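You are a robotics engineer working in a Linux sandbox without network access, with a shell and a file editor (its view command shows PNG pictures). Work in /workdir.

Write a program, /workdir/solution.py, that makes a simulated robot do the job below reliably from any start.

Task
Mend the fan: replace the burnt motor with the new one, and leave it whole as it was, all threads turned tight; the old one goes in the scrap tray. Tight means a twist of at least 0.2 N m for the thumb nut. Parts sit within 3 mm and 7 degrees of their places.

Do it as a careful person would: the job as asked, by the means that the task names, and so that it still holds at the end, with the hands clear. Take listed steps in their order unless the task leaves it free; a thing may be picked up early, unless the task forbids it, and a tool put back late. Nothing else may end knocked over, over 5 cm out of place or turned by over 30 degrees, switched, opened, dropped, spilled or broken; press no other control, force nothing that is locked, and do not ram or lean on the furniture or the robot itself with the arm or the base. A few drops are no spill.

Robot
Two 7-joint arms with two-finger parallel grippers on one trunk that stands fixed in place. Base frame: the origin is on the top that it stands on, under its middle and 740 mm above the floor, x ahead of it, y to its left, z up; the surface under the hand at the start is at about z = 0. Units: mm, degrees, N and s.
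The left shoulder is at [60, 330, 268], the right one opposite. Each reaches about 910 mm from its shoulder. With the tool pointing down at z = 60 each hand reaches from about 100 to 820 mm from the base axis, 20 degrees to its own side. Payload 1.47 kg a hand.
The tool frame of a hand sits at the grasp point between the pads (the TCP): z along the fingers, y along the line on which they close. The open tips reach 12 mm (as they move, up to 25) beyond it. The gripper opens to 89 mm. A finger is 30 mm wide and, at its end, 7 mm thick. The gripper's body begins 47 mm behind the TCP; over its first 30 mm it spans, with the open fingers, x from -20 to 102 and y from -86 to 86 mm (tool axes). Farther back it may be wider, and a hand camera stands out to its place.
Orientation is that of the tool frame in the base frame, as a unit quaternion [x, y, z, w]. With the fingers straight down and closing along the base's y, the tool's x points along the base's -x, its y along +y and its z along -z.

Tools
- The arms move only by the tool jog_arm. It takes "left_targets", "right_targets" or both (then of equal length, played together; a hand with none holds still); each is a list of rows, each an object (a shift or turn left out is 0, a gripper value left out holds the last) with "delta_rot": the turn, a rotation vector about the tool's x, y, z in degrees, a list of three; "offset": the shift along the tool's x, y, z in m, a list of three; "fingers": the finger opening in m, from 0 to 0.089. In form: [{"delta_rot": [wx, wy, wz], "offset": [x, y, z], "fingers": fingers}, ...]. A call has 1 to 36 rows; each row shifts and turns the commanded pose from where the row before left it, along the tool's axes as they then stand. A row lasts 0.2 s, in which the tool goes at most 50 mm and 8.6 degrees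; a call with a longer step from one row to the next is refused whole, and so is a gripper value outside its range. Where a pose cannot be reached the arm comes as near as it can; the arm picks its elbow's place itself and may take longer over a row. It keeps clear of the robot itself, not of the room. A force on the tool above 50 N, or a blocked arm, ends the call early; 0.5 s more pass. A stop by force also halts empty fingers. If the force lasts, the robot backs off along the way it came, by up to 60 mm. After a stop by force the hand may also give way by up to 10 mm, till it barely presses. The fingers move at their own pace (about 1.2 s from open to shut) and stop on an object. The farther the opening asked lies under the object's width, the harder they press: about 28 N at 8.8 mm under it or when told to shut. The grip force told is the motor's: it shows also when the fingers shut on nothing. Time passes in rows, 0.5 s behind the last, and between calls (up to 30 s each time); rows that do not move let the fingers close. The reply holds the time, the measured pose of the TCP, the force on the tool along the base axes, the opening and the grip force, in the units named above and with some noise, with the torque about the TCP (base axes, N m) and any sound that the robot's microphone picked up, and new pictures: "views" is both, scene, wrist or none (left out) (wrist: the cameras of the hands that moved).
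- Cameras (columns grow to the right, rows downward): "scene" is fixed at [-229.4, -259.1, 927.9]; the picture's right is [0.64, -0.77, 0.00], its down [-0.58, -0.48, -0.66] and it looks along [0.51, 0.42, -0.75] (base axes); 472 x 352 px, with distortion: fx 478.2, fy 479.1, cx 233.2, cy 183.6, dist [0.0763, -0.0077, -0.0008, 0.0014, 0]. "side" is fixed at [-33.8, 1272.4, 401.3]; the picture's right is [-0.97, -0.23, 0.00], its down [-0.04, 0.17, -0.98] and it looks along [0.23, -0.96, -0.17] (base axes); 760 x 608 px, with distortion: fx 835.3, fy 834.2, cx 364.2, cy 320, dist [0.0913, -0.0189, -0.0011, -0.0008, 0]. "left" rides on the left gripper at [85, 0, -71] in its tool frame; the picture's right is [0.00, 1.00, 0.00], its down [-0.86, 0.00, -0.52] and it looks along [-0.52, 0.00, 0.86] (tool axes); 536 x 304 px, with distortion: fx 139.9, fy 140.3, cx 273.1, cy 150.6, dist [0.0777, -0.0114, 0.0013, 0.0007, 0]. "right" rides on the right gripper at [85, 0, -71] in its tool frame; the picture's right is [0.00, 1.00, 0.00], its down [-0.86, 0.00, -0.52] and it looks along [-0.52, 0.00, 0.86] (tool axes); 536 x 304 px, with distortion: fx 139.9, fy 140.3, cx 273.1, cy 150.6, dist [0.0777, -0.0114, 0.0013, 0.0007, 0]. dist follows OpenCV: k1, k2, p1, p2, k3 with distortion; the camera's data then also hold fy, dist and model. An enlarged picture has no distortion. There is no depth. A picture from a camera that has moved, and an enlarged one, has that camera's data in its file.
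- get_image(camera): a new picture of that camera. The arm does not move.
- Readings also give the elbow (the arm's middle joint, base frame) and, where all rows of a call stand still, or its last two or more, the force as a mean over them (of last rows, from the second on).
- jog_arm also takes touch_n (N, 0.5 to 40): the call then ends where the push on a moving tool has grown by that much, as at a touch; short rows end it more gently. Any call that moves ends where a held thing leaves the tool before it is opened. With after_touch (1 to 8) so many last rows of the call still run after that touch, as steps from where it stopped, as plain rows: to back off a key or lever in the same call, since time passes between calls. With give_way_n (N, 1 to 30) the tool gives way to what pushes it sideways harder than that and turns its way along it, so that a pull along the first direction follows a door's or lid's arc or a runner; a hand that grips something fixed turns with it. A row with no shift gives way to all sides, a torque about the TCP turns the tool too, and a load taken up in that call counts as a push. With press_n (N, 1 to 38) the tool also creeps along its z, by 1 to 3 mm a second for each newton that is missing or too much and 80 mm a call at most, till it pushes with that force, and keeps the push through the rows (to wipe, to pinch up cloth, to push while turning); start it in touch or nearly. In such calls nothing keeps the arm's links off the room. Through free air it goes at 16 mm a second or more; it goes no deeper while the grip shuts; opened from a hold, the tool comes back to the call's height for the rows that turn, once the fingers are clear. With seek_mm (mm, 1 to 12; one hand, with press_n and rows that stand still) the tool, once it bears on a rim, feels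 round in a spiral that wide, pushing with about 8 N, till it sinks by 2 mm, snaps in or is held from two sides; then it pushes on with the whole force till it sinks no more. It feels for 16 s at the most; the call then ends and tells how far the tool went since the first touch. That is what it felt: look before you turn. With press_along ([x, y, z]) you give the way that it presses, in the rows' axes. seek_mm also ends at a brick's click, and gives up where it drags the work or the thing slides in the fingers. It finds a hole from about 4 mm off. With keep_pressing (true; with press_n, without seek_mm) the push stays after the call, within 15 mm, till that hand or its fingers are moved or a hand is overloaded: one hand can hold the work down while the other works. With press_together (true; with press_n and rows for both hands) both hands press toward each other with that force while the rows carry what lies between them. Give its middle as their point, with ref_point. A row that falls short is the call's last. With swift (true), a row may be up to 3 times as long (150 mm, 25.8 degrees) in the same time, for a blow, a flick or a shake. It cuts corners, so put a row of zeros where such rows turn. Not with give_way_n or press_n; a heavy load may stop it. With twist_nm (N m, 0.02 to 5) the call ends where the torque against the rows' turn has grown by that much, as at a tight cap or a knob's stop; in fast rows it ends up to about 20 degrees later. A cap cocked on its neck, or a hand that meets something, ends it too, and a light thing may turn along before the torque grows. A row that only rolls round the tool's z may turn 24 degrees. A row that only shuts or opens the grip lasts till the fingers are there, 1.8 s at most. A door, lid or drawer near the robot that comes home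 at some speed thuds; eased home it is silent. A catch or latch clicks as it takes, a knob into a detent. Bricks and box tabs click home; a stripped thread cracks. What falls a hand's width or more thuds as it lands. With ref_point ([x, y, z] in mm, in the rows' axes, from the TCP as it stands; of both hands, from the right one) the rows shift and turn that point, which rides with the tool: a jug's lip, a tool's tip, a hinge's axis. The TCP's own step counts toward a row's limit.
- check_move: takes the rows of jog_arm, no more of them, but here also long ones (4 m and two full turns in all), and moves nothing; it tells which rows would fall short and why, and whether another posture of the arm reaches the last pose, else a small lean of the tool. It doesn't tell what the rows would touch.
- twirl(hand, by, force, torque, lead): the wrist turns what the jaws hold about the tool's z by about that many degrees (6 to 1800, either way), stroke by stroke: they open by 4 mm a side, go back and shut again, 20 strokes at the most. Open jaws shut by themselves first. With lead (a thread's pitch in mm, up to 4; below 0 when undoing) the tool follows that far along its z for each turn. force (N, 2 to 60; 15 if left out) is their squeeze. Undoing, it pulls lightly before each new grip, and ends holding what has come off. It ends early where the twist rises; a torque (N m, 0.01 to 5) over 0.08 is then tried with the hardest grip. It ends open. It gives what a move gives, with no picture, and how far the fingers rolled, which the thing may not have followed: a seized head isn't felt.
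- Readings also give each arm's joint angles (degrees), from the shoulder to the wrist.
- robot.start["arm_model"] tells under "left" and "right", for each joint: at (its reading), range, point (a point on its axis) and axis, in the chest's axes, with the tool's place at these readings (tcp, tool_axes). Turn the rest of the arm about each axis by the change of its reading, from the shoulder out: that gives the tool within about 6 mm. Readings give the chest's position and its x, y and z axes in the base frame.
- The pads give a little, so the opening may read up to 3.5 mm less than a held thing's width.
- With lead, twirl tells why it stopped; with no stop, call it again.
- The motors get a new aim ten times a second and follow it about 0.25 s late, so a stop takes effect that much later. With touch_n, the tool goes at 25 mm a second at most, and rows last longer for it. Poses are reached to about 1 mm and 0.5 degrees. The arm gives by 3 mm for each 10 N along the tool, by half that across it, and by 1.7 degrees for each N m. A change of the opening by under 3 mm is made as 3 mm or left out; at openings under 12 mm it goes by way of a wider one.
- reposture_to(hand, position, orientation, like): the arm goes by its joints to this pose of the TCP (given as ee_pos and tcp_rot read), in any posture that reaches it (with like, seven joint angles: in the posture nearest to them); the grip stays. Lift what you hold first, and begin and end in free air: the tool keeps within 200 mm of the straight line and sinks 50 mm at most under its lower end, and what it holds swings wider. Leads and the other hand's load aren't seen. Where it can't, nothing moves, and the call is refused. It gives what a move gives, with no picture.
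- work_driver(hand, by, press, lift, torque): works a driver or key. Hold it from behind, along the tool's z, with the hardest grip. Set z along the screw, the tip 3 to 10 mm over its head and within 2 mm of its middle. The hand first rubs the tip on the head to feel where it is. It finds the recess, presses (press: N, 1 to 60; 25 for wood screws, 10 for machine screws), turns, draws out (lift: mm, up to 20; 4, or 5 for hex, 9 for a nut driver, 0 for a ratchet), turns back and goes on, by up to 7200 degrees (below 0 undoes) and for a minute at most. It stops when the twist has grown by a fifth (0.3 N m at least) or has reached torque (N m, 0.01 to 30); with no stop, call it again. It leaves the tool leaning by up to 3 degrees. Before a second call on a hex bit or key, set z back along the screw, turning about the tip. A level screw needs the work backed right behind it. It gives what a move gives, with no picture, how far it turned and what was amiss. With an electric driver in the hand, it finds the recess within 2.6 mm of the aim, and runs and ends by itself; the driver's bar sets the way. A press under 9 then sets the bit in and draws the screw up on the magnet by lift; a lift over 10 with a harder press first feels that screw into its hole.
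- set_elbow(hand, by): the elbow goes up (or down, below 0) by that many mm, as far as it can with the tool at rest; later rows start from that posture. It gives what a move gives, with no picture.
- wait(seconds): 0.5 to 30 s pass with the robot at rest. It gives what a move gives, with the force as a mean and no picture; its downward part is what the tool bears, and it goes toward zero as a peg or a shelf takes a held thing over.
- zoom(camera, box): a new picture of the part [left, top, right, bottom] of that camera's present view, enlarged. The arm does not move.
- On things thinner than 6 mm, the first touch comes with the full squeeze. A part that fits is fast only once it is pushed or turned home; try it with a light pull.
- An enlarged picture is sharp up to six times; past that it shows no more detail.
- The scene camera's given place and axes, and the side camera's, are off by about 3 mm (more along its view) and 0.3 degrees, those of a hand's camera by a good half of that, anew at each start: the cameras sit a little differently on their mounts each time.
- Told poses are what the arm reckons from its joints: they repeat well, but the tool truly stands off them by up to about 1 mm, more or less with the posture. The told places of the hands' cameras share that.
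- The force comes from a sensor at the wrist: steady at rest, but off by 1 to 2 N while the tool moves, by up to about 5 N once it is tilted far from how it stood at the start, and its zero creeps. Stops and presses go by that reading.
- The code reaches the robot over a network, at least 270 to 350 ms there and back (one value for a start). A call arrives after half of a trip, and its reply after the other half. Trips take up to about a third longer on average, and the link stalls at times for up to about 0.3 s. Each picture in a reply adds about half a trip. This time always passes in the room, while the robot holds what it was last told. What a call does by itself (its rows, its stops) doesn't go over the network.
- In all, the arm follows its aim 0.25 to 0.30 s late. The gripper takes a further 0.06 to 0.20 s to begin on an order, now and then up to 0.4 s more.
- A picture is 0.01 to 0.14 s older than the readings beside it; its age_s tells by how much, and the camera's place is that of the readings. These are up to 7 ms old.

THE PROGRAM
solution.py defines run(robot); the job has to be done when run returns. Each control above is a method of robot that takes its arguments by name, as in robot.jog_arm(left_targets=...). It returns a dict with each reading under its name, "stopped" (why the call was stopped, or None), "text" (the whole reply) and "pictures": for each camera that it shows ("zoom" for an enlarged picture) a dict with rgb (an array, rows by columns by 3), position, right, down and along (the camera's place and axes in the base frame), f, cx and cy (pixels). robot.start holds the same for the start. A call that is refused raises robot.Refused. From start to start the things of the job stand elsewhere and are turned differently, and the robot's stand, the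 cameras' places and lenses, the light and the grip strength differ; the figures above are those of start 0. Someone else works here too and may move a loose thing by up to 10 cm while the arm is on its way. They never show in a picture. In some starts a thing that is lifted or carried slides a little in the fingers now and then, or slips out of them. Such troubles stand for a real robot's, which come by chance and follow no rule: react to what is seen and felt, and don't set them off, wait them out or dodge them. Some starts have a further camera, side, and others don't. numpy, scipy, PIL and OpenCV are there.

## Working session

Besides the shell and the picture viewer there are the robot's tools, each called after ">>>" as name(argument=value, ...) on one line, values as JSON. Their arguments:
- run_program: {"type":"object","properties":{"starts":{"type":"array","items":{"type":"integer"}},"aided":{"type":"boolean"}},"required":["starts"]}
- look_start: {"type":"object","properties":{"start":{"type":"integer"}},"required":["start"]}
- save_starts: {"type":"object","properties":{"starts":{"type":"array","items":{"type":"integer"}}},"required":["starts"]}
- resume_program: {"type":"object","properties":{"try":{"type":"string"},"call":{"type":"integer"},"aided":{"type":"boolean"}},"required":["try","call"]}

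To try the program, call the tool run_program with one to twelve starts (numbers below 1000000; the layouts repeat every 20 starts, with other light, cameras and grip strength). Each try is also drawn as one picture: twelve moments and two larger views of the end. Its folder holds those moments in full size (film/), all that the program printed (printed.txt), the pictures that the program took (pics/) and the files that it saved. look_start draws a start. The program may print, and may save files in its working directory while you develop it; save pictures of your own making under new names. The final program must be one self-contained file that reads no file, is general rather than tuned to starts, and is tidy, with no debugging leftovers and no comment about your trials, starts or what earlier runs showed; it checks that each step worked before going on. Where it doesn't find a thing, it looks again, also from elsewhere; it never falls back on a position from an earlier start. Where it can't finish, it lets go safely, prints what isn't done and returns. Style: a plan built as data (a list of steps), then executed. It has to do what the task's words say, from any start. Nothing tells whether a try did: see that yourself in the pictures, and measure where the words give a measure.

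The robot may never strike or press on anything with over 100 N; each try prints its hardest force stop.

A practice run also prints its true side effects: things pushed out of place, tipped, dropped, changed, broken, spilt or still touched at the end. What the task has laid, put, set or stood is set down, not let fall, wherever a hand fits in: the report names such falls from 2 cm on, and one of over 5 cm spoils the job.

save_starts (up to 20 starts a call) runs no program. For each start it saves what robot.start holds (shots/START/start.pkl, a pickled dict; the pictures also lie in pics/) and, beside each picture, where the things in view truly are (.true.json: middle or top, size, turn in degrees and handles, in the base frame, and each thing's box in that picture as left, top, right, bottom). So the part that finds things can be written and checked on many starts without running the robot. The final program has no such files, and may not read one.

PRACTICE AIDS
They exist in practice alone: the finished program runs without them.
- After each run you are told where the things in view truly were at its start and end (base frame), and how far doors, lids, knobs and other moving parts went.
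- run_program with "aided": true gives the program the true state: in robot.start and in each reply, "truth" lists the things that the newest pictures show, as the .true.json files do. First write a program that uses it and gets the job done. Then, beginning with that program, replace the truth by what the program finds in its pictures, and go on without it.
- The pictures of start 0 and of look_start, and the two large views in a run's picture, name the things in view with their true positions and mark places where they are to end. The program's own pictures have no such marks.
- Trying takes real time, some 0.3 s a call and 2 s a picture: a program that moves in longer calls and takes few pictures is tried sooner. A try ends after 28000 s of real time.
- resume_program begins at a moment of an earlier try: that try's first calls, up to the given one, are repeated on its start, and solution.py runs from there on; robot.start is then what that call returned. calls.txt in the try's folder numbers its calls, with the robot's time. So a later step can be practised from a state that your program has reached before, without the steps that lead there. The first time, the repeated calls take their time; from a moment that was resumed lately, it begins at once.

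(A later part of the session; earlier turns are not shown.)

```bash
cd /workdir; cat src/d_arm.py src/e_room.py
```

```text
# ---------------------------------------------------------------------------------------- arms

class Trouble(Exception):
    """A step did not go as planned."""


class Refused(Trouble):
    """The robot would not make a move."""


class Slipped(Trouble):
    """The part has left the fingers."""


class Moved(Trouble):
    """A thing is no longer where it was seen."""


class Link:
    """The robot and its latest readings."""

    def __init__(self, robot):
        self.robot, self.readings = robot, dict(robot.start)

    def call(self, control, **arguments):
        try:
            reply = getattr(self.robot, control)(**arguments)
        except self.robot.Refused as refusal:
            raise Refused(str(refusal)) from refusal
        self.readings.update(reply)
        return reply


class Arm:
    GIVE = np.array([0.15, 0.15, 0.3])      # mm for each newton, along the tool's axes
    RADII = np.array([56] * 14 + [25])      # of the balls of the skeleton
    HAND = np.arange(15) > 10               # which of those make up the hand

    def __init__(self, link, side):
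        start = link.robot.start
        self.link, self.side, self.outward = link, side, 1 if side == "left" else -1
        model, chest = start["arm_model"][side], Pose(start["chest position"], np.array(start["chest axes"]).T)
        self.zero, self.limits = np.array(model["at"]), np.array(model["range"])
        self.pivots, self.axes = chest(model["point"]), unit(np.array(model["axis"]) @ chest.R.T)
        self.tool = chest * Pose(model["tcp"], np.array(model["tool_axes"]).T)
        self.shoulder = self.pivots[0]
        self.lens = View(start["pictures"][side], fingers=[(gripper(round(self.opening)), self.pose)])
        self.lens_tool = self.pose
        self.mount = np.zeros(6)
        self.aim = self.pose
        self.load = self.grip = None        # the thing held, and its pose in the tool frame
        self.flipped = False                # the wrist is to be turned over, to reach close to the shoulder
        self.station = None                 # the joints and the pose in which it waits, while it does
        self.way_back = []                  # while it holds the fan down: the poses by which it came

    def read(self, name):
        return np.array(self.link.readings[f"{self.side}_{name}"], float)

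    @property
    def pose(self):
        return Pose(self.read("ee_pos"), Rotation.from_quat(self.read("tcp_rot")).as_matrix())

    @property
    def joints(self):
        return self.read("joint angles")

    @property
    def force(self):
        return self.read("contact_force")

    @property
    def twist(self):
        """The torque in N m with which the hand turns a thing clockwise, seen from above."""
        return self.read("ft_torque")[2]

    @property
    def opening(self):
        return float(self.read("grip_width"))

    def holds(self, thing):
        width = thing.handling.width
        return 0.3 * width < self.opening < width + 4 and self.read("gripper_force") > 3

    def bodies(self, pose, opening=None):
        """The hand, with what it carries, as (shape, pose) for a pose of the tool."""
        hand = [(gripper(round(self.opening if opening is None else opening)), pose), (WRIST, pose)]
        return hand + ([(self.load.shape, pose * self.grip)] if self.load else [])

    # Kinematics: each of these works on many postures at once.

    def forward(self, joints):
        """The joints' places and axes, and the tool's place and turn."""
        R, t = np.tile(np.eye(3), (len(joints), 1, 1)), np.zeros((len(joints), 3))
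        places, axes = [], []
        for pivot, axis, angles in zip(self.pivots, self.axes, (joints - self.zero).T):
            places.append(R @ pivot + t)
            axes.append(R @ axis)
            turn = Rotation.from_rotvec(axes[-1] * angles[:, None], degrees=True).as_matrix()
            R, t = turn @ R, np.einsum("nij,nj->ni", turn, t - places[-1]) + places[-1]
        return np.stack(places, 1), np.stack(axes, 1), R @ self.tool.t + t, R @ self.tool.R

    def solve(self, joints, goal, free=np.ones(7)):
        """Bring the tool to goal by the least joint movement; also tells which postures get there."""
        for _ in range(20):
            places, axes, t, R = self.forward(joints)
            error = np.hstack([goal.t - t, 250 * Rotation.from_matrix(goal.R @ R.transpose(0, 2, 1)).as_rotvec()])
            reached = np.linalg.norm(error, axis=1) < 1.5
            if reached.all():
                break
            J = np.concatenate([np.cross(axes, t[:, None] - places), 250 * axes], 2) * free[:, None]
            step = (J @ np.linalg.solve(J.transpose(0, 2, 1) @ J + 100 * np.eye(6), error[..., None]))[..., 0]
            joints = joints + np.degrees(step / np.maximum(1, np.abs(step).max(1, keepdims=True) / 0.35))
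        return joints, reached

    def postures(self, goal, flipped):
        """Postures that reach goal, with the elbow swung to either side."""
        rolls = (0,) if goal.lean > 165 else (-70, 0, 70)
        seeds = [(-10, 150, roll - 180 * side, -45) for roll in rolls for side in (-1, 1)] if flipped else \
            [(-20, 130, roll, 60) for roll in rolls]
        joints = np.array([[0, lift, swing, bend, roll, pitch, 0.0]
                           for lift, bend, roll, pitch in seeds for swing in range(-75, 76, 15)])
        _, axes, t, _ = self.forward(joints)
        bearings = [np.arctan2(p[..., 1] - self.shoulder[1], p[..., 0] - self.shoulder[0]) for p in (goal.t, t)]
        joints[:, 0] = np.degrees(bearings[0] - bearings[1]) * axes[:, 0, 2]
        _, axes, _, R = self.forward(joints)
        roll = R.transpose(0, 2, 1) @ goal.R
        joints[:, 6] = (np.degrees(np.arctan2(roll[:, 1, 0] - roll[:, 0, 1], roll[:, 0, 0] + roll[:, 1, 1]))
                        * (axes[:, 6] * R[:, :, 2]).sum(1))
        joints, reached = self.solve(joints, goal, free=np.array([1, 1, 0, 1, 1, 1, 1]))
        joints = wrap(joints[reached] - self.limits.mean(1)) + self.limits.mean(1)
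        return joints[(joints[:, 5] < 0) == flipped]

    def tool_poses(self, joints):
        return [Pose(t, R) for t, R in zip(*self.forward(joints)[2:])]

    def skeleton(self, joints):
        """The middles of balls that cover the arm, from the shoulder out to the hand's camera."""
        places, axes, t, R = self.forward(joints)
        shoulder, elbow, wrist = places[:, 1], places[:, 3], places[:, 5]
        upper, back, out = places[:, 2] - shoulder, self.outward * axes[:, 4], self.outward * axes
        return np.stack([shoulder + share * upper - bulge * out[:, 1] for share, bulge in ((0, 0), (0, 78), (0.3, 60), (0.6, 10))]
                        + [elbow, elbow + 70 * out[:, 3], wrist + 255 * back + 35 * out[:, 3], wrist + 170 * back]
                        + [wrist + 85 * back + 25 * out[:, 5], wrist + 45 * out[:, 5], wrist]
                        + [t + R @ point for point in ([0, 0, -260], [0, 0, -170], [0, 0, -80], [92, 0, -80])], 1)

    # Moves

    def command(self, control, **arguments):
        """A call that moves this arm; checks afterwards that the load is still there."""
        self.station = None
        reply = self.link.call(control, **arguments)
        if reply["stopped"]:
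            self.aim = self.pose
        if self.load and not self.holds(self.load):
            thing, self.load = self.load, None
            thing.place, thing.pose = "lost", upright(*self.pose.t[:2], 0, thing.pose.yaw)
            raise Slipped(f"the {thing.name} slipped out of the fingers")
        return reply

    def jog(self, rows, **options):
        return self.command("jog_arm", **{f"{self.side}_targets": rows}, **options)

    def rows(self, goal, step, turn=8.0):
        """The rows that lead to goal.  They are rounded as the robot takes them, so each one
        makes up for what the ones before it left out."""
        count = int(max(np.linalg.norm(goal.t - self.aim.t) / step, np.linalg.norm(self.aim.turn_to(goal)) / turn)) + 1
        rows, at = [], self.aim
        for k in range(count):
            ahead = self.aim.towards(goal, (k + 1) / count)
            shift, roll = at.inverse(ahead.t).round(1), at.turn_to(ahead).round(1)
            rows.append({"offset": (shift / 1000).round(4).tolist(), "delta_rot": roll.tolist()})
            at = at * Pose(shift, spin(*roll))
        return rows, at

    def move(self, goal, step=40.0, turn=8.0, touch=None, twist=None):
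        """Go in a straight line.  With touch or twist, stop at that force or torque, and tell
        whether it was felt."""
        start, (rows, self.aim) = self.aim, self.rows(goal, step, turn)
        limit = {"touch_n": touch} if touch else {"twist_nm": twist} if twist else {}
        for first in range(0, len(rows), 36):
            stopped = self.jog(rows[first:first + 36], **limit)["stopped"]
            if stopped and (not limit or "blocked" in stopped or "its limit" in stopped):
                raise Trouble(f"the {self.side} arm was stopped: {stopped}")
            if stopped:
                whole, done = (np.r_[pose.t - start.t, start.turn_to(pose)] for pose in (goal, self.pose))
                self.aim = start.towards(goal, done @ whole / (whole @ whole))
                return True
        return False

    def settle(self, goal):
        """Go to a pose in free air and correct what is left."""
        self.move(goal)
        for _ in range(2):
            if np.linalg.norm(self.pose.t - goal.t) < 1.3 and np.linalg.norm(self.pose.turn_to(goal)) < 0.8:
                return
            self.aim = self.pose
            self.move(goal)
        if np.linalg.norm(self.pose.t - goal.t) > 3:
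            raise Trouble(f"the {self.side} hand did not get to its place")

    def can_move(self, goal):
        rows = self.rows(goal, 30)[0][:36]
        return "fall short" not in self.link.call("check_move", **{f"{self.side}_targets": rows})["text"]

    def swing(self, goal, joints):
        """Go to a pose by the joints."""
        self.aim, start = goal, self.aim
        try:
            stopped = self.command("reposture_to", hand=self.side, position=goal.t.tolist(), like=joints.tolist(),
                                   orientation=Rotation.from_matrix(goal.R).as_quat().tolist())["stopped"]
        except Refused:
            self.aim = start
            raise
        if stopped:
            raise Trouble(f"the {self.side} arm was stopped: {stopped}")

    def set_fingers(self, opening):
        if abs(opening - self.opening) > 2:
            self.jog([{"fingers": opening / 1000}, {}])

    def push(self, force, rounds=5, until=None):
        """Bear on what the hand touches till the force on the tool is this one (base axes).
        Ends early, and says so, when the sound named by until is heard."""
        for _ in range(rounds):
            missing = force - self.force
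            if np.linalg.norm(missing) < 1 + 0.05 * np.linalg.norm(force):
                break
            self.move(self.aim.shifted(-self.aim.R @ (0.9 * self.GIVE * (missing @ self.aim.R))), step=2.5)
            if until and until in self.link.readings["text"]:
                return True
        return False

    def seek(self):
        """Press the load down lightly and feel round for the place where it sinks in."""
        self.jog([{}, {}], press_n=8, seek_mm=4, press_along=(-self.pose.R[2]).tolist())
        self.aim = self.pose.shifted(-self.pose.R @ (self.GIVE * (self.force @ self.pose.R)))

    def look(self, points=None, margin=0.0):
        """A picture from this hand, enlarged to the points and margin mm round them."""
        if points is None:
            picture = self.link.call("get_image", camera=self.side)["pictures"][self.side]
        else:
            points = np.vstack([points + [x, y, 0] for x, y in product((-margin, margin), repeat=2)])
            pixels = self.lens.project((self.lens_tool * self.pose.inverse)(points))
            full = np.array(self.lens.rgb.shape[1::-1])
            low, high = np.clip(pixels.min(0), 0, full), np.clip(pixels.max(0), 0, full)
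            size = np.clip(high - low, full / 6, full)
            low = np.clip((low + high - size) / 2, 0, full - size)
            box = [int(edge) for edge in (*low, *(low + size))]
            picture = self.link.call("zoom", camera=self.side, box=box)["pictures"]["zoom"]
        return View(picture, self.mount, [(gripper(round(self.opening)), self.pose)])


# ------------------------------------------------------------------------------------ planning

HOVER = 205     # the TCP's height at which a hand and its load pass over the fan
HIGH = 380      # and over the leaflet
first = itemgetter(0)

# Ways for shut fingers to bear on the frame's plate from the side, below the guard: the place (x, y) on the
# plate, the hand's swing away from straight out, and its tilt.
HOLDS = [(36, 68, 0, -38), (40, 73, 15, -38), (38, 68, 0, 47), (40, 66, 15, 55), (36, 72, 30, 55)]


def above(pose):
    return pose.at_height(max(HOVER, pose.t[2]))


class Room:
    """What stands round the arms, and the choice of postures and ways that keep clear of it."""

    def __init__(self, arms, things):
        self.arms, self.things = arms, things
        self.low, self.high = np.array([-600.0, -500]), np.array([630.0, 500])    # no wall stands within these
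        self.failures = []          # (arm, tool pose) that have not worked in the present step

    def other(self, arm):
        return self.arms[arm is self.arms[0]]

    def note(self, thing, pose):
        """Keep a thing's pose; the parts in the fan go with its frame."""
        thing.pose = pose
        for part in self.things.values():
            if part.place == "fan" and self.things["frame"].pose:
                part.pose = self.seat(part)

    def seat(self, part):
        return self.things["frame"].pose * part.seat

    def bodies(self, *but):
        return [(thing.shape, thing.pose) for thing in self.things.values()
                if thing.pose and thing.place not in ("hand", "lost") and thing not in but]

    def station(self, arm):
        """The joints and the pose in which an arm waits while the other one works."""
        return arm.station or self.rest_station(arm)

    def rest_station(self, arm):
        """Out of the other arm's way: as far aside as the wall allows, with the shoulder's bulge to the rear."""
        end = self.high[1] if arm.outward > 0 else -self.low[1]
        aside = np.degrees(np.arcsin(np.clip((end - abs(arm.shoulder[1]) - 150) / 470, 0, 0.6)))
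        joints = np.array([100, 0, -100 - aside, 90, 0, 90, 50])
        return joints, arm.tool_poses(joints[None])[0]

    def obstacles(self, arm, *but):
        hand = self.station(self.other(arm))[1]
        return self.bodies(*but) + [(MAST, Pose()), (COLUMNS, Pose()), (gripper(0), hand), (WRIST, hand)]

    def elbow_room(self, arm, joints, beside):
        """How many mm each posture has to spare towards the walls, the mast, the arm's own shoulder
        and the other arm, whose joints are beside."""
        balls, radii, hand = arm.skeleton(joints), arm.RADII, arm.HAND
        walls = np.minimum(balls[..., :2] - self.low, self.high - balls[..., :2]).min(2) - radii
        mast = (MAST.distance(balls) - radii)[:, ~hand]
        own = (np.linalg.norm(balls[:, :, None] - balls[:, None, :4], axis=3).min(2) - radii - radii[0])[:, hand]
        apart = np.linalg.norm(balls[:, :, None] - self.other(arm).skeleton(beside[None])[0], axis=3)
        apart = (apart - radii - radii[:, None])[:, ~np.outer(hand, hand)]
        return np.hstack([walls - 10, mast - 10, own, apart - 18]).min(1)

    def strain(self, arm, joints):
        """How awkward each posture is; infinite where it must not be taken."""
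        slack = np.minimum(joints - arm.limits[:, 0], arm.limits[:, 1] - joints)
        slack = np.column_stack([slack, joints[:, 3] - 35, np.abs(joints[:, 5]) - 8])
        spare = self.elbow_room(arm, joints, self.station(self.other(arm))[0])
        cost = 5 * (ramp(-slack, -25, -5) ** 2).sum(1) + 3 * ramp(-spare, -40, 0) ** 2 + (joints[:, 2] / 50) ** 2
        return np.where((slack.min(1) < 5) | (spare < 0), np.inf, cost)

    def postures(self, arm, poses, flipped):
        """Postures for the last of some poses that a hand passes through, and the strain of that way."""
        joints = arm.postures(poses[0], flipped)
        costs = np.zeros(len(joints))
        for pose in poses if len(joints) else ():
            joints, reached = arm.solve(joints, pose)
            costs = np.where(reached, costs + 2 * self.strain(arm, joints) / len(poses), np.inf)
        return joints, costs

    def crowding(self, bodies, obstacles, least):
        gaps = np.array([gap(bodies, [obstacle]) for obstacle in obstacles])
        return np.inf if gaps.min() < least else 8 * ((1 - gaps / 25) ** 2).sum()

    def cost(self, arm, poses, opening, flipped, but=None):
        """How ill it suits an arm to work at the first of these poses, coming by way of the others."""
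        cost = sum(20.0 for failed, pose in self.failures if failed is arm
                   and np.linalg.norm(pose.t - poses[0].t) + np.linalg.norm(pose.turn_to(poses[0])) < 40)
        for pose in poses:
            least = 1.5 if pose.t[2] < poses[0].t[2] + 5 else 8
            cost += self.crowding([(gripper(round(opening)), pose), (WRIST, pose)], self.obstacles(arm, but), least)
        return cost + self.postures(arm, poses, flipped)[1].min(initial=np.inf) if cost < np.inf else cost

    def way(self, part, place, grip):
        """The poses that a hand takes with a part at some place; the last is the one above, where it arrives."""
        tool, sweep = place * grip.inverse, part.handling.sweep
        on_thread = sweep and np.linalg.norm(place.t - self.seat(part).t) < 1
        return [tool, *(tool * upright(yaw=roll) for roll in (sweep, -sweep) if on_thread), above(tool)]

    def best_place(self, part, places, arm, grip, flipped):
        """The (cost, place) at which an arm best holds a part; the places come in order of liking."""
        best = (np.inf, None)
        for rank, place in enumerate(places):
            if rank / 20 + 4 < best[0]:
                cost = rank / 20 + self.cost(arm, self.way(part, place, grip), part.handling.opening, flipped, part)
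                best = min(best, (cost + np.linalg.norm(place.t - arm.shoulder) / 300, place), key=first)
        return best

    def best_grip(self, part, onward=(), arms=None):
        """The (cost, arm, grip, flipped) with which a part is best taken and brought to one of the onward places."""
        best = (np.inf, None, None, False)
        for flipped, arm, grip in product((False, True), arms or self.arms, part.handling.grips()):
            cost = 10.0 * flipped + bool(arm.station) + (180 - grip.lean) / 5
            for places in ([part.pose], onward):
                if places and cost < best[0]:
                    cost += self.best_place(part, places, arm, grip, flipped)[0]
            best = min(best, (cost, arm, grip, flipped), key=first)
        return best

    def best_hold(self, part):
        """The arm that best holds the frame's plate down while the other pulls a part, the poses of its
        way there in the frame's axes, and whether its wrist is flipped."""
        frame, holds = self.things["frame"], []
        for (x, y, swing, tilt), mirror, side in product(HOLDS, (-1, 1), range(0, 360, 90)):
            out = upright(yaw=mirror * swing)([0, 1, 0])
            tool = hand_down([mirror * x, y, 6], mirror * swing - 90 * np.sign(tilt), tilt)
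            tool = tool * Pose([15 * np.sign(tilt), 0, -24])
            way = [upright(yaw=side) * tool.shifted(out * far).raised(up) for far, up in ((0, 0), (42, 36), (48, 170))]
            poses = [frame.pose * pose for pose in way]
            if poses[-1].t[0] > frame.pose.t[0] - 100:
                holds += [(self.cost(arm, poses, 0, flipped, frame) + 4 * (tilt > 0) + 20 * flipped, arm, way, flipped)
                          for arm, flipped in product(self.arms, (False, True))]
        best = (np.inf,)
        for cost, arm, way, flipped in sorted(holds, key=first):
            if cost + 3 < best[0]:
                joints, costs = self.postures(arm, [frame.pose * pose for pose in way + way[:1]], flipped)
                station, arm.station = arm.station, (joints[costs.argmin()], frame.pose * way[0])
                cost += self.best_grip(part, arms=[self.other(arm)])[0]
                arm.station, best = station, min(best, (cost, arm, way, flipped), key=first)
        if best[0] == np.inf:
            raise Trouble("no hand can hold the fan down")
        return best[1:]

    # Travel

    def is_clear(self, arm, start, end):
        """Whether the arm can go evenly by its joints from one posture to another."""
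        joints = np.linspace(start, end, int(np.abs((end - start) / [4, 4, 4, 4, 8, 8, 12]).max()) + 3)
        other = self.other(arm)
        poses, spare = arm.tool_poses(joints), self.elbow_room(arm, joints, other.joints)
        if (spare.min() < min(0, spare[0], spare[-1]) - 3
                or min(pose.t[2] for pose in poses) < min(poses[0].t[2], poses[-1].t[2]) - 40
                or arm.load and min(pose.lean for pose in poses) < 135):
            return False
        obstacles = self.bodies() + [(MAST, Pose()), (COLUMNS, Pose())] + other.bodies(other.pose)
        least = min(gap(arm.bodies(pose), obstacles, 20) for pose in (poses[0], poses[-1])) - 3
        return all(gap(arm.bodies(pose), obstacles) > least for pose in poses)

    def routes(self, arm, end):
        """Clear chains of postures from the present one to end: direct, lifted, or by some detour."""
        start = arm.joints
        ends = np.array([start, end])
        low = arm.tool_poses(ends)
        high = [pose.at_height(max(pose.t[2], HIGH - 60 * (joints[5] < 0))) for pose, joints in zip(low, ends)]
        up, down = (arm.solve(joints[None], pose)[0][0] for joints, pose in zip(ends, high))
        halfway = []
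        for (a, b), joints in ((low, ends.mean(0)[None]), (high, (up + down)[None] / 2)):
            halfway.append(arm.solve(joints, Pose((a.t + b.t) / 2, arm.tool_poses(joints)[0].R))[0][0])
        detours = np.random.default_rng(0).normal(size=(200, 7)) * [40, 25, 20, 20, 25, 10, 0]
        detours = (up + down) / 2 + detours * np.linspace(0.3, 1.5, 200)[:, None]
        up, down = [up] * self.is_clear(arm, start, up), [down] * self.is_clear(arm, down, end)
        for vias in ([], halfway[:1], up, down, up + down, *(up + [via] + down for via in (halfway[1], *detours))):
            chain = [start, *vias, end]
            legs = sorted(zip(chain, chain[1:]), key=lambda leg: -np.abs(leg[1] - leg[0]).max())
            if (all((arm.limits[:, 0] + 5 < via).all() and (via < arm.limits[:, 1] - 5).all() for via in vias)
                    and all(self.is_clear(arm, *leg) for leg in legs)):
                yield np.vstack([np.linspace(a, b, int(np.abs(b - a)[:6].max() / 75) + 2)[1:]
                                 for a, b in zip(chain, chain[1:])])

    def take_posture(self, arm, end, pose):
        """Bring an arm into a posture with this tool pose, and tell whether there was a way."""
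        for attempt in range(4):
            steps = next(islice(self.routes(arm, end), attempt * attempt, None), None)
            if steps is None:
                break
            steps = steps[np.r_[np.abs(np.diff(steps, axis=0)).max(1) > 2, True]]
            with suppress(Refused):
                for goal, joints in zip(arm.tool_poses(steps)[:-1] + [pose], steps):
                    arm.swing(goal, joints)
                return True
        return False

    def go(self, arm, *poses):
        """Bring a hand through free air to the last of these poses, in a posture that suits them all."""
        joints, costs = self.postures(arm, poses, arm.flipped)
        costs = costs + np.abs(joints - arm.joints)[:, :6].sum(1) / 200
        choices = np.argsort(costs)[:min(4, np.isfinite(costs).sum())]
        if not any(self.take_posture(arm, joints[choice], poses[-1]) for choice in choices):
            raise Trouble(f"the {arm.side} arm has no clear way")

    def travel(self, arm, *poses):
        """The same, after putting the other arm out of the way."""
        self.rest(self.other(arm))
        self.go(arm, *poses)

    def rest(self, arm):
        if not arm.station:
            arm.flipped, station = False, self.rest_station(arm)
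            if not self.take_posture(arm, *station):
                raise Trouble(f"the {arm.side} arm has no clear way to its rest")
            arm.station = station
```

```bash
cd /workdir; sed -n 1,330p src/f_job.py
```

```text
# ------------------------------------------------------------------------------------- finding

TABLE = (-100, -800), (700, 900)
# Where the left hand's camera overlooks the table, as (x, y, z, yaw); the right one's places lie opposite.
LOOKOUTS = [(425, 370, HIGH, 10), (420, 200, HIGH, 0), (300, 400, 300, 30), (400, 60, 320, 90), (330, 250, 300, 150)]


class Finder:
    """Finds things with the hand cameras and notes their poses in the room."""

    def __init__(self, room):
        self.room, self.frame = room, room.things["frame"]
        self.chart = None           # of the whole table, from the last survey

    def covers(self, arm, *but):
        """The bodies that may hide something from a hand's camera."""
        return self.room.bodies(self.room.things["leaflet"], *but) + arm.bodies(arm.pose)[2:]

    def confirm(self, arm, thing, guess, play=8.0):
        """Look closely at where a thing is thought to stand, and note its pose if it is there."""
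        shape = thing.shape
        view = arm.look(guess(shape.points), margin=play + 6)
        turn = min(np.degrees(play / shape.radius), 12) * (shape.period > 1)
        pose, score = fit(view, shape, guess, [play, play, 0, 0, 0, turn], self.covers(arm, thing))
        if score < 0.45 or (not arm.load and likeness(view, shape, pose) < 0.1):
            return False
        self.room.note(thing, pose)
        return True

    def search(self, arms, chart, thing):
        """Try the likeliest places for a thing on a chart, with the nearest camera first."""
        for score, guess in chart.search(thing.shape):
            taken = any(np.linalg.norm(pose.t - guess.t) < 0.4 * shape.radius + 5 and pose.t[2] < 3
                        for shape, pose in self.room.bodies(thing))
            if score < 0.1 or taken:
                continue
            if thing.pose:
                guess = upright(*guess.t, thing.pose.yaw + wrap(guess.yaw - thing.pose.yaw, thing.shape.period))
            if thing.shape is LEAFLET:
                self.room.note(thing, guess)
                return True
            if any(self.confirm(arm, thing, guess, 12)
                   for arm in sorted(arms, key=lambda arm: np.linalg.norm(arm.pose.t - guess.t))):
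                return True
        return False

    def survey(self, missing):
        """Look over the whole table, from more and more places, till these things are found."""
        arms, views = [arm for arm in self.room.arms if not arm.way_back], []
        for rank, (x, y, z, yaw) in enumerate(LOOKOUTS):
            for arm in arms:
                arm.flipped = False
                lookout = hand_down([x, arm.outward * y, z if self.room.things["leaflet"].pose else HIGH], arm.outward * yaw)
                with suppress(Trouble):
                    (self.room.travel if rank else self.room.go)(arm, lookout)
                if rank or arm is arms[-1]:
                    views += [each.look() for each in ([arm] if rank else arms)]
                    self.note_walls(Chart(views, *TABLE, 3))
                    self.chart = Chart(views[:], np.maximum(TABLE[0], self.room.low), self.room.high, 3)
                    missing = [thing for thing in missing if not self.search(arms, self.chart, thing)]
                    if not missing:
                        return
        raise Trouble(f"the {missing[0].name} is not to be found")

    def note_walls(self, chart):
        """There is no wall above the mat, as far as it reaches in one piece from before the robot."""
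        _, patches = cv2.connectedComponents(cv2.morphologyEx(np.uint8(chart.layer("mat", 0) > 0.8), cv2.MORPH_OPEN,
                                                              np.ones((5, 5))))
        mat = (patches > 0) & np.isin(patches, patches[np.linalg.norm(chart.grid, axis=2) < 400])
        xs, ys = chart.grid[mat.sum(1) > 30, 0, 0], chart.grid[0, mat.sum(0) > 30, 1]
        if len(xs) and len(ys):
            self.room.low[1] = min(self.room.low[1], ys.min())
            self.room.high = np.maximum(self.room.high, [xs.max(), ys.max()])

    def check(self, arm, thing):
        """Look at a thing once more.  If it is not where it was, find it and ask for a new start."""
        before = thing.pose
        if self.confirm(arm, thing, before):
            return
        near = before.t[:2] - 170, before.t[:2] + 170
        if not self.search([arm], Chart([arm.look(before(thing.shape.points), margin=120)], *near, 2), thing):
            arm.move(above(arm.aim))
            self.survey([thing])
        raise Moved(f"the {thing.name} has been moved")

    def watch(self, arm):
        """Check on those things on the table in whose place a camera now shows bare mat."""
        views = [each.look() for each in self.room.arms]
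        for thing in self.room.things.values():
            if thing.place == "table" and thing.shape is not LEAFLET:
                body = thing.pose(np.vstack([points for name, points in thing.shape.colours.items() if name != "mat"]))
                if max(view.sample(view.colour("mat"), view.project(body)[None]).mean() for view in views) > 0.8:
                    self.check(arm, thing)

    def bare_places(self, arm):
        """Poses in which an arm's load would stand free on the mat, the handiest first."""
        chart, shape = self.chart, arm.load.shape
        bare = np.uint8(chart.layer("mat", 0) > 0.5)
        for body, pose in self.room.bodies():
            cells = (pose(body.points)[:, :2] - chart.low) / chart.cell
            cv2.fillConvexPoly(bare, cv2.convexHull(np.int32(cells[:, ::-1]).copy()), 0)
        free = distance_transform_edt(bare) * chart.cell
        spots = chart.grid[::7, ::7][free[::7, ::7] > 45]
        reach = np.linalg.norm(spots - arm.shoulder[:2], axis=1)
        awkward = np.abs(reach - np.clip(reach, 290, 520)) + 2 * np.maximum(0, 150 - spots[:, 0])
        spots = spots[np.argsort(np.linalg.norm(spots - self.frame.pose.t[:2], axis=1) + 3 * awkward)]
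        places = (upright(*spot, 0, yaw) for spot in spots for yaw in range(0, 360, 45))
        return list(islice((place for place in places if chart.lookup(free, place(shape.points[::3])).min() > 33), 400))

    def check_grip(self, arm):
        """See whether the load has slid in the fingers, and if so, how it lies now."""
        part, held = arm.load, arm.pose * arm.grip
        if part.handling.soft:
            return
        view = arm.look(held(part.shape.points), margin=8)
        twist = 2 * (part.shape.period > 1)
        _, snug_score = fit(view, part.shape, held, [1, 0.7, 1, 0.5, 1, twist], axes=arm.pose.R)
        slid, slid_score = fit(view, part.shape, held, [6, 0.7, 8, 0.5, 12, twist], axes=arm.pose.R)
        if max(snug_score, slid_score) < 0.4:
            raise Trouble(f"the {part.name} lies askew in the fingers")
        change = np.linalg.norm(slid(part.shape.points) - held(part.shape.points), axis=1).mean()
        if slid_score > snug_score + 0.05 and change > 2:
            arm.grip = arm.pose.inverse * slid

    def sits(self, arm, part):
        """Whether the camera shows a part in its place in the fan."""
        self.check(arm, self.frame)
        seat, covers = self.room.seat(part), self.covers(arm, part)
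        view = arm.look(seat(part.shape.points), margin=10)
        twist = 3 * (part.shape.period > 1)
        _, seated = fit(view, part.shape, seat, [1, 1, 0.5, 0.5, 0.5, twist], covers)
        _, astray = fit(view, part.shape, seat.raised(5), [3, 3, 7, 6, 6, 2 * twist], covers)
        return seated > max(0.4, astray - 0.1)


# ------------------------------------------------------------------------------------- threads

class Strokes:
    """A hand that stands round a thumb nut and turns it by strokes; sense is 1 to do it up, -1 to undo it."""

    def __init__(self, arm, nut, sense):
        self.arm, self.nut, self.sense = arm, nut, sense
        self.middle, self.idle_twist = arm.aim, arm.twist

    @property
    def rolled(self):
        return self.sense * self.middle.turn_to(self.arm.aim)[2]

    def open_at(self, rolled):
        self.arm.set_fingers(self.nut.handling.opening)
        self.arm.move(self.arm.aim * upright(yaw=self.sense * (rolled - self.rolled)), turn=22)

    def regrip(self):
        self.open_at(-self.nut.handling.sweep)
        self.idle_twist = self.arm.twist
        self.arm.set_fingers(0)
        if not self.arm.holds(self.nut):
            raise Trouble(f"the fingers missed the {self.nut.name}")

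    def turn(self, angle, pace, twist=None):
        """Turn the nut by that angle at the most, at pace degrees a row; tells whether the twist was felt."""
        if not self.arm.holds(self.nut) or self.rolled > self.nut.handling.sweep - 2:
            self.regrip()
        before = self.rolled
        angle = min(angle, self.nut.handling.sweep - before)
        felt = self.arm.move(self.arm.aim * upright(yaw=self.sense * angle), turn=pace, twist=twist)
        self.nut.turns += self.sense * (self.rolled - before) / 360
        return felt

    def undo(self):
        """Turn the nut till it is past the end of its thread.  It is eased wherever it turns hard."""
        hard = True
        for _ in range(4 * THREAD + 10):
            if self.nut.turns < -0.3:
                return self.open_at(0)
            if hard:
                self.regrip()
                for _ in range(8): self.turn(5, 2); self.arm.jog([{}, {}])
                self.regrip()
            hard = self.turn(180, 8, twist=0.15)
        raise Trouble(f"the {self.nut.name} will not turn")

    def run_down(self):
        """Turn the nut till it bears, and tell whether that is at the far end of its thread."""
        while not self.turn(180, 8 if self.nut.turns < THREAD - 1 else 4, twist=0.1):
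            if self.nut.turns > THREAD + 2:
                self.nut.turns = THREAD
                return False
        return self.nut.turns > THREAD - 1

    def tighten(self):
        """Turn on in small steps till the twist is well over what counts as tight, or the fingers slip."""
        for _ in range(3):
            self.regrip()
            twists = []
            while len(twists) < 16 and max(twists, default=0) < 1.35 * TIGHT:
                self.turn(3, 1.5)
                self.arm.jog([{}, {}])
                twists.append(self.arm.twist - self.idle_twist)
            if max(twists) > 1.15 * TIGHT:
                return self.arm.set_fingers(self.nut.handling.opening)
        raise Trouble(f"the {self.nut.name} does not get tight")


# ----------------------------------------------------------------------------------------- job

class Job:
    """The steps of the plan.  Each goes on from the state it finds, so it can be begun again."""

    def __init__(self, robot):
        link = Link(robot)
        self.arms = [Arm(link, side) for side in ("left", "right")]
        self.things = list_things()
        self.frame = self.things["frame"]
        self.room = Room(self.arms, self.things)
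        self.finder = Finder(self.room)
        self.working = None         # the arm that is at work, and the tool pose it is making for

    @property
    def carrier(self):
        return next((arm for arm in self.arms if arm.load), None)

    # Getting to know the table and the fan

    def survey(self, *things):
        for arm in self.arms:
            arm.move(arm.aim.at_height(max(HIGH, arm.aim.t[2])))
        self.finder.survey(things)

    def calibrate(self, frame):
        """Learn how each camera sits on its hand, by looking at the fan from several sides."""
        for arm in self.arms:
            poses = [hand_down(frame.pose([0, 0, HOVER + 25]), yaw) for yaw in range(0, 360, 15)]
            costs = np.array([self.room.cost(arm, [pose], 89, False) for pose in poses])
            best = np.argmin(costs + np.roll(costs, -12))
            views = []
            for pose in (poses[best], poses[(best + 12) % 24]):
                self.room.travel(arm, pose)
                self.finder.check(arm, frame)
                views.append(arm.look(frame.pose(FRAME.points), margin=8))
            arm.mount, pose = calibrate(views, FRAME, frame.pose)
            self.room.note(frame, pose)

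    def note_yaw(self, part):
        """See how a part is turned in the fan."""
        _, arm, grip, arm.flipped = self.room.best_grip(part)
        self.room.travel(arm, above(part.pose * grip.inverse))
        self.finder.check(arm, self.frame)
        view, covers = arm.look(part.pose(part.shape.points), margin=8), self.finder.covers(arm, part)
        fits = [fit(view, part.shape, part.pose * upright(yaw=yaw), [1, 1, 0, 0, 0, 8], covers)
                for yaw in range(0, part.shape.period, 12)]
        pose, score = max(fits, key=lambda found: found[1])
        if score < 0.4:
            raise Trouble(f"the {part.name} is not seen in the fan")
        part.seat = upright(*part.seat.t, pose.yaw - self.frame.pose.yaw)
        self.room.note(self.frame, self.frame.pose)

    def note_layout(self, *parts):
        """The frame looks the same from its four sides; the parts in it tell which is which."""
        arm = min(self.arms, key=lambda arm: bool(arm.station))
        poses = [hand_down(self.frame.pose([0, 0, HOVER]), yaw) for yaw in range(0, 360, 30)]
        self.room.travel(arm, min(poses, key=lambda pose: self.room.cost(arm, [pose], 89, arm.flipped)))
        self.finder.check(arm, self.frame)
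        view, scores = arm.look(self.frame.pose(circle(70, 40)), margin=8), {}
        for turn in range(0, 360, 90):
            bodies = [(part.shape, self.frame.pose * upright(yaw=turn) * part.seat) for part in parts]
            scores[turn] = np.mean([fit(view, *body, [1, 1, 0, 0, 0, 1], [b for b in bodies if b is not body])[1]
                                    for body in bodies])
        turn = max(scores, key=scores.get)
        if scores[turn] < 0.5:
            raise Trouble("the parts in the fan are not seen")
        for thing in self.things.values():
            if thing.seat and thing not in parts and thing.shape in (GUARD, WHEEL):
                thing.seat = upright(yaw=-turn) * thing.seat
        self.room.note(self.frame, self.frame.pose * upright(yaw=turn))

    # Taking hold and letting go

    def reach(self, part, places=(), arms=None):
        """Bring an open hand round a part, in a grip that also suits the places it will go to."""
        _, arm, grip, flipped = self.room.best_grip(part, places, arms)
        if arm is None:
            raise Trouble(f"no hand can get at the {part.name}")
        tool, arm.flipped, arm.grip = part.pose * grip.inverse, flipped, grip
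        self.working = arm, tool
        self.room.travel(arm, *self.room.way(part, part.pose, grip))
        arm.set_fingers(part.handling.opening)
        self.finder.check(arm, self.frame if part.place == "fan" else part)
        if part.place != "fan":
            arm.settle((part.pose * grip.inverse).at_height(125))
            self.finder.check(arm, part)
        tool = part.pose * grip.inverse
        if not arm.can_move(tool):
            raise Trouble(f"the {arm.side} hand cannot go down to the {part.name}")
        arm.settle(tool.raised(min(part.shape.high[2] + 10, 75)))
        if arm.move(tool, step=4, touch=6):
            raise Trouble(f"the fingers met something on their way to the {part.name}")
        arm.settle(tool)
        return arm

    def grasp(self, arm, part):
        arm.grip = arm.grip.shifted((arm.pose.inverse(part.pose.t) - arm.grip.t) * [1, 0, 1])
        arm.set_fingers(0)
        if not arm.holds(part):
            raise Trouble(f"the fingers missed the {part.name}")
        arm.load, part.place = part, "hand"

    def release(self, arm, place):
        part, arm.load = arm.load, None
        part.place = place
        self.room.note(part, arm.pose * arm.grip)
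        arm.set_fingers(part.handling.opening)

    def rise(self, arm):
        """Go straight up to the height of travel, slowly at first."""
        if arm.pose.t[2] < HOVER - 3:
            if arm.move(arm.aim.raised(12), step=3, touch=12):
                raise Trouble(f"the {arm.side} hand is caught")
            arm.move(above(arm.aim), step=20)

    def fetch(self, part, places):
        """Get a part into a hand, in a grip that suits one of these places.  Where it stands
        awkwardly for that, it is first put down somewhere else."""
        self.recover(part)
        for _ in range(3):
            if part.place == "table":
                arm = self.reach(part, places if self.room.best_grip(part, places)[1] else ())
                self.grasp(arm, part)
```

```bash
cd /workdir; sed -n 330,620p src/f_job.py; cat build.sh; cat dev/harness.py
```

```text
                self.grasp(arm, part)
                self.rise(arm)
            arm = self.carrier
            if self.room.best_place(part, places, arm, arm.grip, arm.flipped)[1]:
                return
            self.park(part)
        raise Trouble(f"no grip suits the {part.name}")

    def carry(self, places):
        """Bring the load above the best of these places."""
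        arm = self.carrier
        _, place = self.room.best_place(arm.load, places, arm, arm.grip, arm.flipped)
        if place is None:
            raise Trouble(f"the {arm.load.name} cannot be brought to its place")
        self.working = arm, place * arm.grip.inverse
        self.room.travel(arm, *self.room.way(arm.load, place, arm.grip))
        return arm, place

    def lower(self, arm, place, where):
        """Set the load down from above place, by touch."""
        part, tool = arm.load, place * arm.grip.inverse
        if not arm.can_move(tool):
            raise Trouble(f"the {arm.side} hand cannot go down there")
        arm.move(tool.raised(45), step=25)
        touched = arm.move(tool.raised(12), step=5, touch=4) or arm.move(tool.raised(-6), step=1.5, touch=2.5)
        if not touched or arm.pose.t[2] > tool.t[2] + 10:
            raise Trouble(f"the {part.name} did not come to stand")
        self.release(arm, where)
        part.pose = upright(*part.pose.t[:2], place.t[2], part.pose.yaw)
        self.rise(arm)

    def park(self, part):
        """Put a part that is in the hand down on the mat."""
        arm, place = self.carry(self.finder.bare_places(self.carrier))
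        self.finder.watch(arm)
        self.lower(arm, place, "table")
        self.finder.check(arm, part)

    def hold_down(self, part):
        """Hold the frame down with one hand, so that the other can pull a part off."""
        arm, way, flipped = self.room.best_hold(part)
        self.working, arm.flipped = (arm, self.frame.pose * way[0]), flipped
        self.room.travel(arm, *(self.frame.pose * pose for pose in way))
        arm.set_fingers(0)
        self.finder.check(arm, self.frame)
        tool, *way = (self.frame.pose * pose for pose in way)
        arm.move(way[0], step=25)
        arm.way_back = [tool.raised(10), *way]
        if (arm.move(tool.raised(8), step=5, touch=5) or not arm.move(tool.raised(-5), step=1.5, touch=3)
                or abs(arm.pose.t[2] - tool.t[2]) > 5):
            raise Trouble("the fingers did not come to bear on the frame")
        arm.push(np.array([0, 0, 35.0]))
        arm.station = arm.joints, arm.pose
        return arm

    def end_hold(self, arm):
        way, arm.way_back = arm.way_back, []
        for pose, step in zip(way, (4, 15, 30)):
            arm.move(pose, step=step)

    def recover(self, part):
        """Find a part that has left the fingers."""
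        if part.place == "lost":
            arm = self.working[0]
            if self.finder.sits(arm, part):
                part.place = "fan"
            else:
                part.place = "table"
                self.finder.check(arm, part)
            self.room.note(part, part.pose)

    # Taking the fan apart

    def pull(self, part, places=()):
        """Draw a part straight up out of the fan."""
        holder = self.hold_down(part) if part.tight else None
        arm = self.reach(part, places, [self.room.other(holder)] if holder else None)
        self.grasp(arm, part)
        if holder:
            arm.move(arm.aim.raised(22), step=1.5)
        elif arm.move(arm.aim.raised(part.handling.lead), step=2.5, touch=9):
            arm.push(np.zeros(3))
            self.release(arm, "fan")
            part.tight = True
            raise Trouble(f"the {part.name} sits tight")
        self.rise(arm)
        if holder:
            self.end_hold(holder)

    def take_off(self, part):
        self.recover(part)
        if part.place == "fan":
            self.pull(part)
        if part.place == "hand":
            self.park(part)

    def lift_off(self, arm, nut):
        """Undo the nut that a hand stands round, and lift it off its stud."""
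        Strokes(arm, nut, -1).undo()
        arm.move(arm.aim.raised(THREAD))
        nut.pose = nut.pose.raised(THREAD)
        self.grasp(arm, nut)
        if arm.move(arm.aim.raised(nut.handling.lead), step=1, touch=4):
            self.release(arm, "fan")
            nut.turns = 1
            raise Trouble(f"the {nut.name} is still on its thread")
        self.rise(arm)

    def unscrew(self, nut):
        self.recover(nut)
        if nut.place == "fan":
            self.lift_off(self.reach(nut), nut)
        if nut.place == "hand":
            self.park(nut)

    def scrap(self, motor):
        tray = self.things["tray"]
        spots = sorted(product((-22, 0, 22), repeat=2), key=np.linalg.norm)
        places = [upright(x, y, 4, yaw) for x, y in spots for yaw in range(0, 360, 45)]
        places = [tray.pose * place for place in places if gap([(motor.shape, place.raised(10))], [(TRAY, Pose())]) > 8]
        self.recover(motor)
        if motor.place == "fan":
            self.pull(motor, places if self.room.best_grip(motor, places)[1] else ())
        self.fetch(motor, places)
        arm, place = self.carry(places)
        inside = tray.pose.inverse * place
        self.finder.check(arm, tray)
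        self.lower(arm, tray.pose * inside, "tray")

    # Building it up again

    def ease_in(self, arm, bottom):
        """Lower the load till the TCP is down at bottom.  Where it is held up, it is first pressed a little
        and left to slide in, and then moved round.  Tells whether it has got there."""
        idle, heights = arm.force, [np.inf]
        for _ in range(8):
            if not arm.move(arm.aim.at_height(bottom - 5), step=2, touch=4):
                break
            arm.push(idle + [0, 0, 8], rounds=3)
            heights.append(arm.pose.t[2])
            if heights[-1] < bottom + 2:
                arm.push(idle, rounds=2)
                return True
            if heights[-1] > heights[-2] - 0.5:
                arm.seek()
                if arm.pose.t[2] > heights[-1] - 1:
                    break
            arm.push(idle, rounds=1)
        return False

    def offer(self, part, rest_at=0.0):
        """Bring a part down into the fan till it rests there, rest_at mm above its seat."""
        seats = [self.room.seat(part) * upright(yaw=yaw) for yaw in (part.handling.yaws if part.handling.sweep else [0])]
        if part.place == "hand" and self.room.failures:
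            self.park(part)
        self.fetch(part, seats)
        arm, seat = self.carry(seats)
        seat = self.frame.pose.inverse * seat
        for _ in range(2):
            self.finder.check(arm, self.frame)
            self.finder.check_grip(arm)
            tool = self.frame.pose * seat * arm.grip.inverse
            if not arm.can_move(tool):
                raise Trouble(f"the {arm.side} hand cannot go down into the fan")
            arm.settle(tool.raised(part.handling.lead + 12))
            if self.ease_in(arm, tool.t[2] + rest_at):
                return arm, tool
            self.rise(arm)
        raise Trouble(f"the {part.name} does not go into its place")

    def leave(self, arm, part):
        self.release(arm, "fan")
        self.rise(arm)
        if not self.finder.sits(arm, part):
            print(f"the {part.name} does not sit in its place")

    def put_in(self, part):
        if part.place != "fan":
            arm, _ = self.offer(part)
            self.leave(arm, part)

    def snap_on(self, part):
        if part.place != "fan":
            arm, _ = self.offer(part, rest_at=5.5)
            for force in (12, 24, 34, 42):
                if arm.push(np.array([0, 0, force]), rounds=2, until="heard"):
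                    break
            arm.push(np.zeros(3))
            if not arm.move(arm.aim.raised(6), step=0.5, touch=3):
                raise Trouble(f"the {part.name} has not caught")
            arm.push(np.zeros(3))
            self.leave(arm, part)

    def screw_on(self, nut):
        if nut.place == "fan":
            arm = self.reach(nut)
        else:
            arm, tool = self.offer(nut, rest_at=THREAD)
            self.release(arm, "fan")
            arm.move(arm.aim.at_height(tool.t[2]), step=2)
            nut.turns = 0
        strokes = Strokes(arm, nut, 1)
        if not strokes.run_down():
            strokes.open_at(0)
            self.lift_off(arm, nut)
            raise Trouble(f"the {nut.name} has not taken its thread")
        strokes.tighten()
        self.rise(arm)
        if not self.finder.sits(arm, nut):
            print(f"the {nut.name} does not sit in its place")

    def clear_hands(self):
        for arm in self.arms:
            self.room.rest(arm)

    # Going through the plan

    def back_off(self):
        """Get both hands up into free air."""
        for arm in sorted(self.arms, key=lambda arm: bool(arm.way_back)):
            if arm.way_back:
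                self.end_hold(arm)
            elif arm.pose.t[2] < HOVER - 3:
                if not arm.load and arm.read("gripper_force") > 3:
                    arm.set_fingers(min(89, arm.opening + 14))
                self.rise(arm)

    def carry_out(self, step, names):
        """Do one step, beginning it again where it goes wrong."""
        self.room.failures = []
        for tries_left in range(6, -1, -1):
            try:
                self.back_off()
                return step(self, *(self.things[name] for name in names))
            except Trouble as trouble:
                if not tries_left:
                    raise
                print(f"Beginning a step again: {trouble}")
                if self.working and not isinstance(trouble, (Moved, Slipped)):
                    self.room.failures.append(self.working)

    def give_up(self):
        """Put down what is held and draw back, as far as that can be done."""
        for action in (self.back_off, lambda: self.carrier and self.park(self.carrier.load), self.clear_hands):
            try:
                action()
            except Trouble as trouble:
                print(f"While drawing back: {trouble}")


PLAN = [
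    (Job.survey, "leaflet", "tray", "frame", "new motor"),
    (Job.calibrate, "frame"),
    (Job.take_off, "guard"),
    (Job.note_yaw, "wheel"),
    (Job.take_off, "wheel"),
    (Job.note_layout, "burnt motor", "bridge", "first nut", "second nut"),
    (Job.unscrew, "first nut"),
    (Job.unscrew, "second nut"),
    (Job.take_off, "bridge"),
    (Job.take_off, "grommet"),
    (Job.scrap, "burnt motor"),
    (Job.put_in, "new motor"),
    (Job.put_in, "grommet"),
    (Job.put_in, "bridge"),
    (Job.screw_on, "first nut"),
    (Job.screw_on, "second nut"),
    (Job.put_in, "wheel"),
    (Job.snap_on, "guard"),
    (Job.clear_hands,),
]


def run(robot):
    job = Job(robot)
    for done, (step, *names) in enumerate(PLAN):
        try:
            job.carry_out(step, names)
        except Trouble as trouble:
            print(f"Giving up: {trouble}")
            job.give_up()
            print("Not done:", "; ".join(f"{step.__name__} {', '.join(names)}".replace("_", " ").strip()
                                         for step, *names in PLAN[done:]))
            return
    print("The fan is mended.")
#!/bin/bash
# usage: build.sh [final | STEPS]
cd /workdir
cat src/[a-f]_*.py > solution.py
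if [ "$1" != final ]; then [ -n "$1" ] && echo "STEPS = $1" >> solution.py; cat dev/harness.py >> solution.py; fi
python -m pyflakes solution.py 2>/dev/null | head; python -c "compile(open('solution.py').read(),'s','exec')"


# ===== development harness (not part of the final program) =====
import pickle as _pk, time as _tm, sys as _sys, os as _os
np.set_printoptions(precision=1, suppress=True, linewidth=220)
cv2.setNumThreads(1)
_log = open("log.txt", "w", buffering=1); _S = dict(n=0, truth={}, job=None, t0=_tm.time(), fits=[], pic=0)
def _say(*a): print(*a, file=_log)
def _p(p): return f"{p.t} y{p.yaw:.1f}" + (f" l{p.lean:.1f}" if p.lean > .3 else "")
_TN = {"frame": "fan frame", "tray": "scrap tray", "bridge": "motor bridge", "first nut": "thumb nut", "second nut": "thumb nut", "wheel": "fan wheel", "guard": "fan guard"}
def _vs(thing, pose):
    ts = _S["truth"].get(_TN.get(thing.name, thing.name))
    if not ts: return ""
    out = []
    for t in ts:
        off = {"new motor": (-14, 0, 0), "burnt motor": (-14, 0, 0), "fan wheel": (-0.6, 1.2, 0)}.get(t["name"], (0, 0, 0))
        tp = upright(*t["centre"][:2], t["foot_top_z"][0], t["yaw"] + 90) * Pose(off)
        out.append((np.linalg.norm(pose.t - tp.t), f" ERR {pose.t - tp.t} {wrap(pose.yaw - tp.yaw, max(thing.shape.period, 1)):.1f} tilt {t['tilt']}"))
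    return min(out)[1]
_call = Link.call
def _logged(self, control, **kw):
    try: r = _call(self, control, **kw)
    except Trouble as e:
        _say(f"  [{_S['n']}] REFUSED {control} {e} {[(k, np.round(v, 2).tolist()) for k, v in kw.items() if k in ('position', 'orientation', 'like')]} {kw.get('hand')} at {[self.readings[s + '_joint angles'] for s in ('left', 'right')]}"); raise
    _S["n"] += 1
    if r.get("pictures") and r.get("truth") is not None:
        _S["truth"] = {}
        for t in r["truth"]: _S["truth"].setdefault(t["name"], []).append(t)
    if control in ("zoom", "get_image"):
        _S["pic"] = _S["n"]; return r
    if control == "check_move":
        if "every row" not in r["text"]: _say(f"  [{_S['n']}] check_move {r['text']}")
        return r
    side = kw.get("hand") or ("left" if "left_targets" in kw else "right")
    g = lambda k: np.array(self.readings[f"{side}_{k}"], float)
    R = Rotation.from_quat(g("tcp_rot")).as_matrix()
    rows = kw.get(side + "_targets", [])
    opts = {k: v for k, v in kw.items() if k not in (side + "_targets", "hand", "position", "orientation", "like")}
    if "like" in kw and np.abs(np.array(kw["like"]) - g("joint angles")).max() > 3: opts["LIKE"] = np.array(kw["like"]).round().astype(int).tolist()
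    fing = [row["fingers"] for row in rows if "fingers" in row]
    extra = [l for l in r["text"].split("\n") if not l.startswith(("left_", "right_", "chest", "time_s", "head pan", "stopped in row", "stops so far")) and "joints allow" not in l]
    _say(f"  [{_S['n']}] t={self.readings['time_s']:.0f} {side[0]} {control[:4]}{len(rows) or ''} {opts or ''}{fing or ''} p={g('ee_pos')} y{np.degrees(np.arctan2(R[1,0],R[0,0])):.0f} l{180-Pose(R=R).lean:.1f} F={g('contact_force')} T={g('ft_torque')[2]:.2f} w={g('grip_width')} g={g('gripper_force')} j={g('joint angles').round().astype(int)} {(r['stopped'] or '').replace('the force on the tool changed by as much as was asked', 'TOUCH').split('; the commanded')[0][:140]} {' | '.join(extra)[:160]}")
    return r
Link.call = _logged
_fit = fit
def fit(view, shape, guess, play, others=(), axes=np.eye(3)):
    pose, score = _fit(view, shape, guess, play, others, axes)
    job = _S["job"]; cands = [t for t in job.things.values() if t.shape is shape]
    thing = min(cands, key=lambda t: np.linalg.norm(t.pose.t - guess.t) if t.pose and t.place != "hand" else 0 if t.place == "hand" and guess.t[2] > 100 else 999)
    who = _sys._getframe(1).f_code.co_name
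    _say(f"    fit {who} #{_S['pic']} {thing.name} s={score:.2f} like={likeness(view, shape, pose):.2f} {_p(pose)} d={(pose.t - guess.t) @ axes} {guess.turn_to(pose)}{_vs(thing, pose)}")
    names = {id(v): k for k, v in globals().items() if isinstance(v, Shape)}
    _S["fits"].append(dict(n=_S["pic"], who=who, shape=names[id(shape)], guess=(guess.t, guess.R), pose=(pose.t, pose.R), play=list(play), axes=axes, score=score,
        others=[(names.get(id(s)), p.t, p.R) for s, p in others], camera=(view.camera.t, view.camera.R), fingers=[(s.boxes[1, 1].max(), p.t, p.R) for s, p in view.fingers], truth=_S["truth"]))
    return pose, score
_calibrate = calibrate
def calibrate(*a):
    m, p = _calibrate(*a); _say("    mount", m.round(2).tolist(), _p(p), _vs(_S["job"].frame, p)); return m, p
_search = Chart.search
def _searched(self, shape, *a, **k):
    r = _search(self, shape, *a, **k); _say("    search", [k for k, v in globals().items() if v is shape], [(round(s, 2), p.t[:2].round().tolist(), round(p.yaw)) for s, p in r]); return r
Chart.search = _searched
_carry_out = Job.carry_out
def _carried(self, step, names):
    _S["job"] = self
    _say(f"== {step.__name__} {names} call {_S['n']} real {_tm.time() - _S['t0']:.0f} cpu {_tm.process_time():.0f}")
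    try: return _carry_out(self, step, names)
    finally:
        _pk.dump(_S["fits"], open("fits.pkl", "wb"))
        _pk.dump(dict(things={k: (t.pose and (t.pose.t, t.pose.R), t.seat and (t.seat.t, t.seat.R), t.place, t.tight) for k, t in self.things.items()},
                      mounts=[a.mount for a in self.arms], low=self.room.low, high=self.room.high), open(f"state_{_S['n']:04d}.pkl", "wb"))
Job.carry_out = _carried
_print = print
def print(*a, **k):
    _print(*a, **k)
    if "file" not in k: _print("!!", *a, file=_log)
if globals().get("STEPS"): PLAN = PLAN[:STEPS]
```

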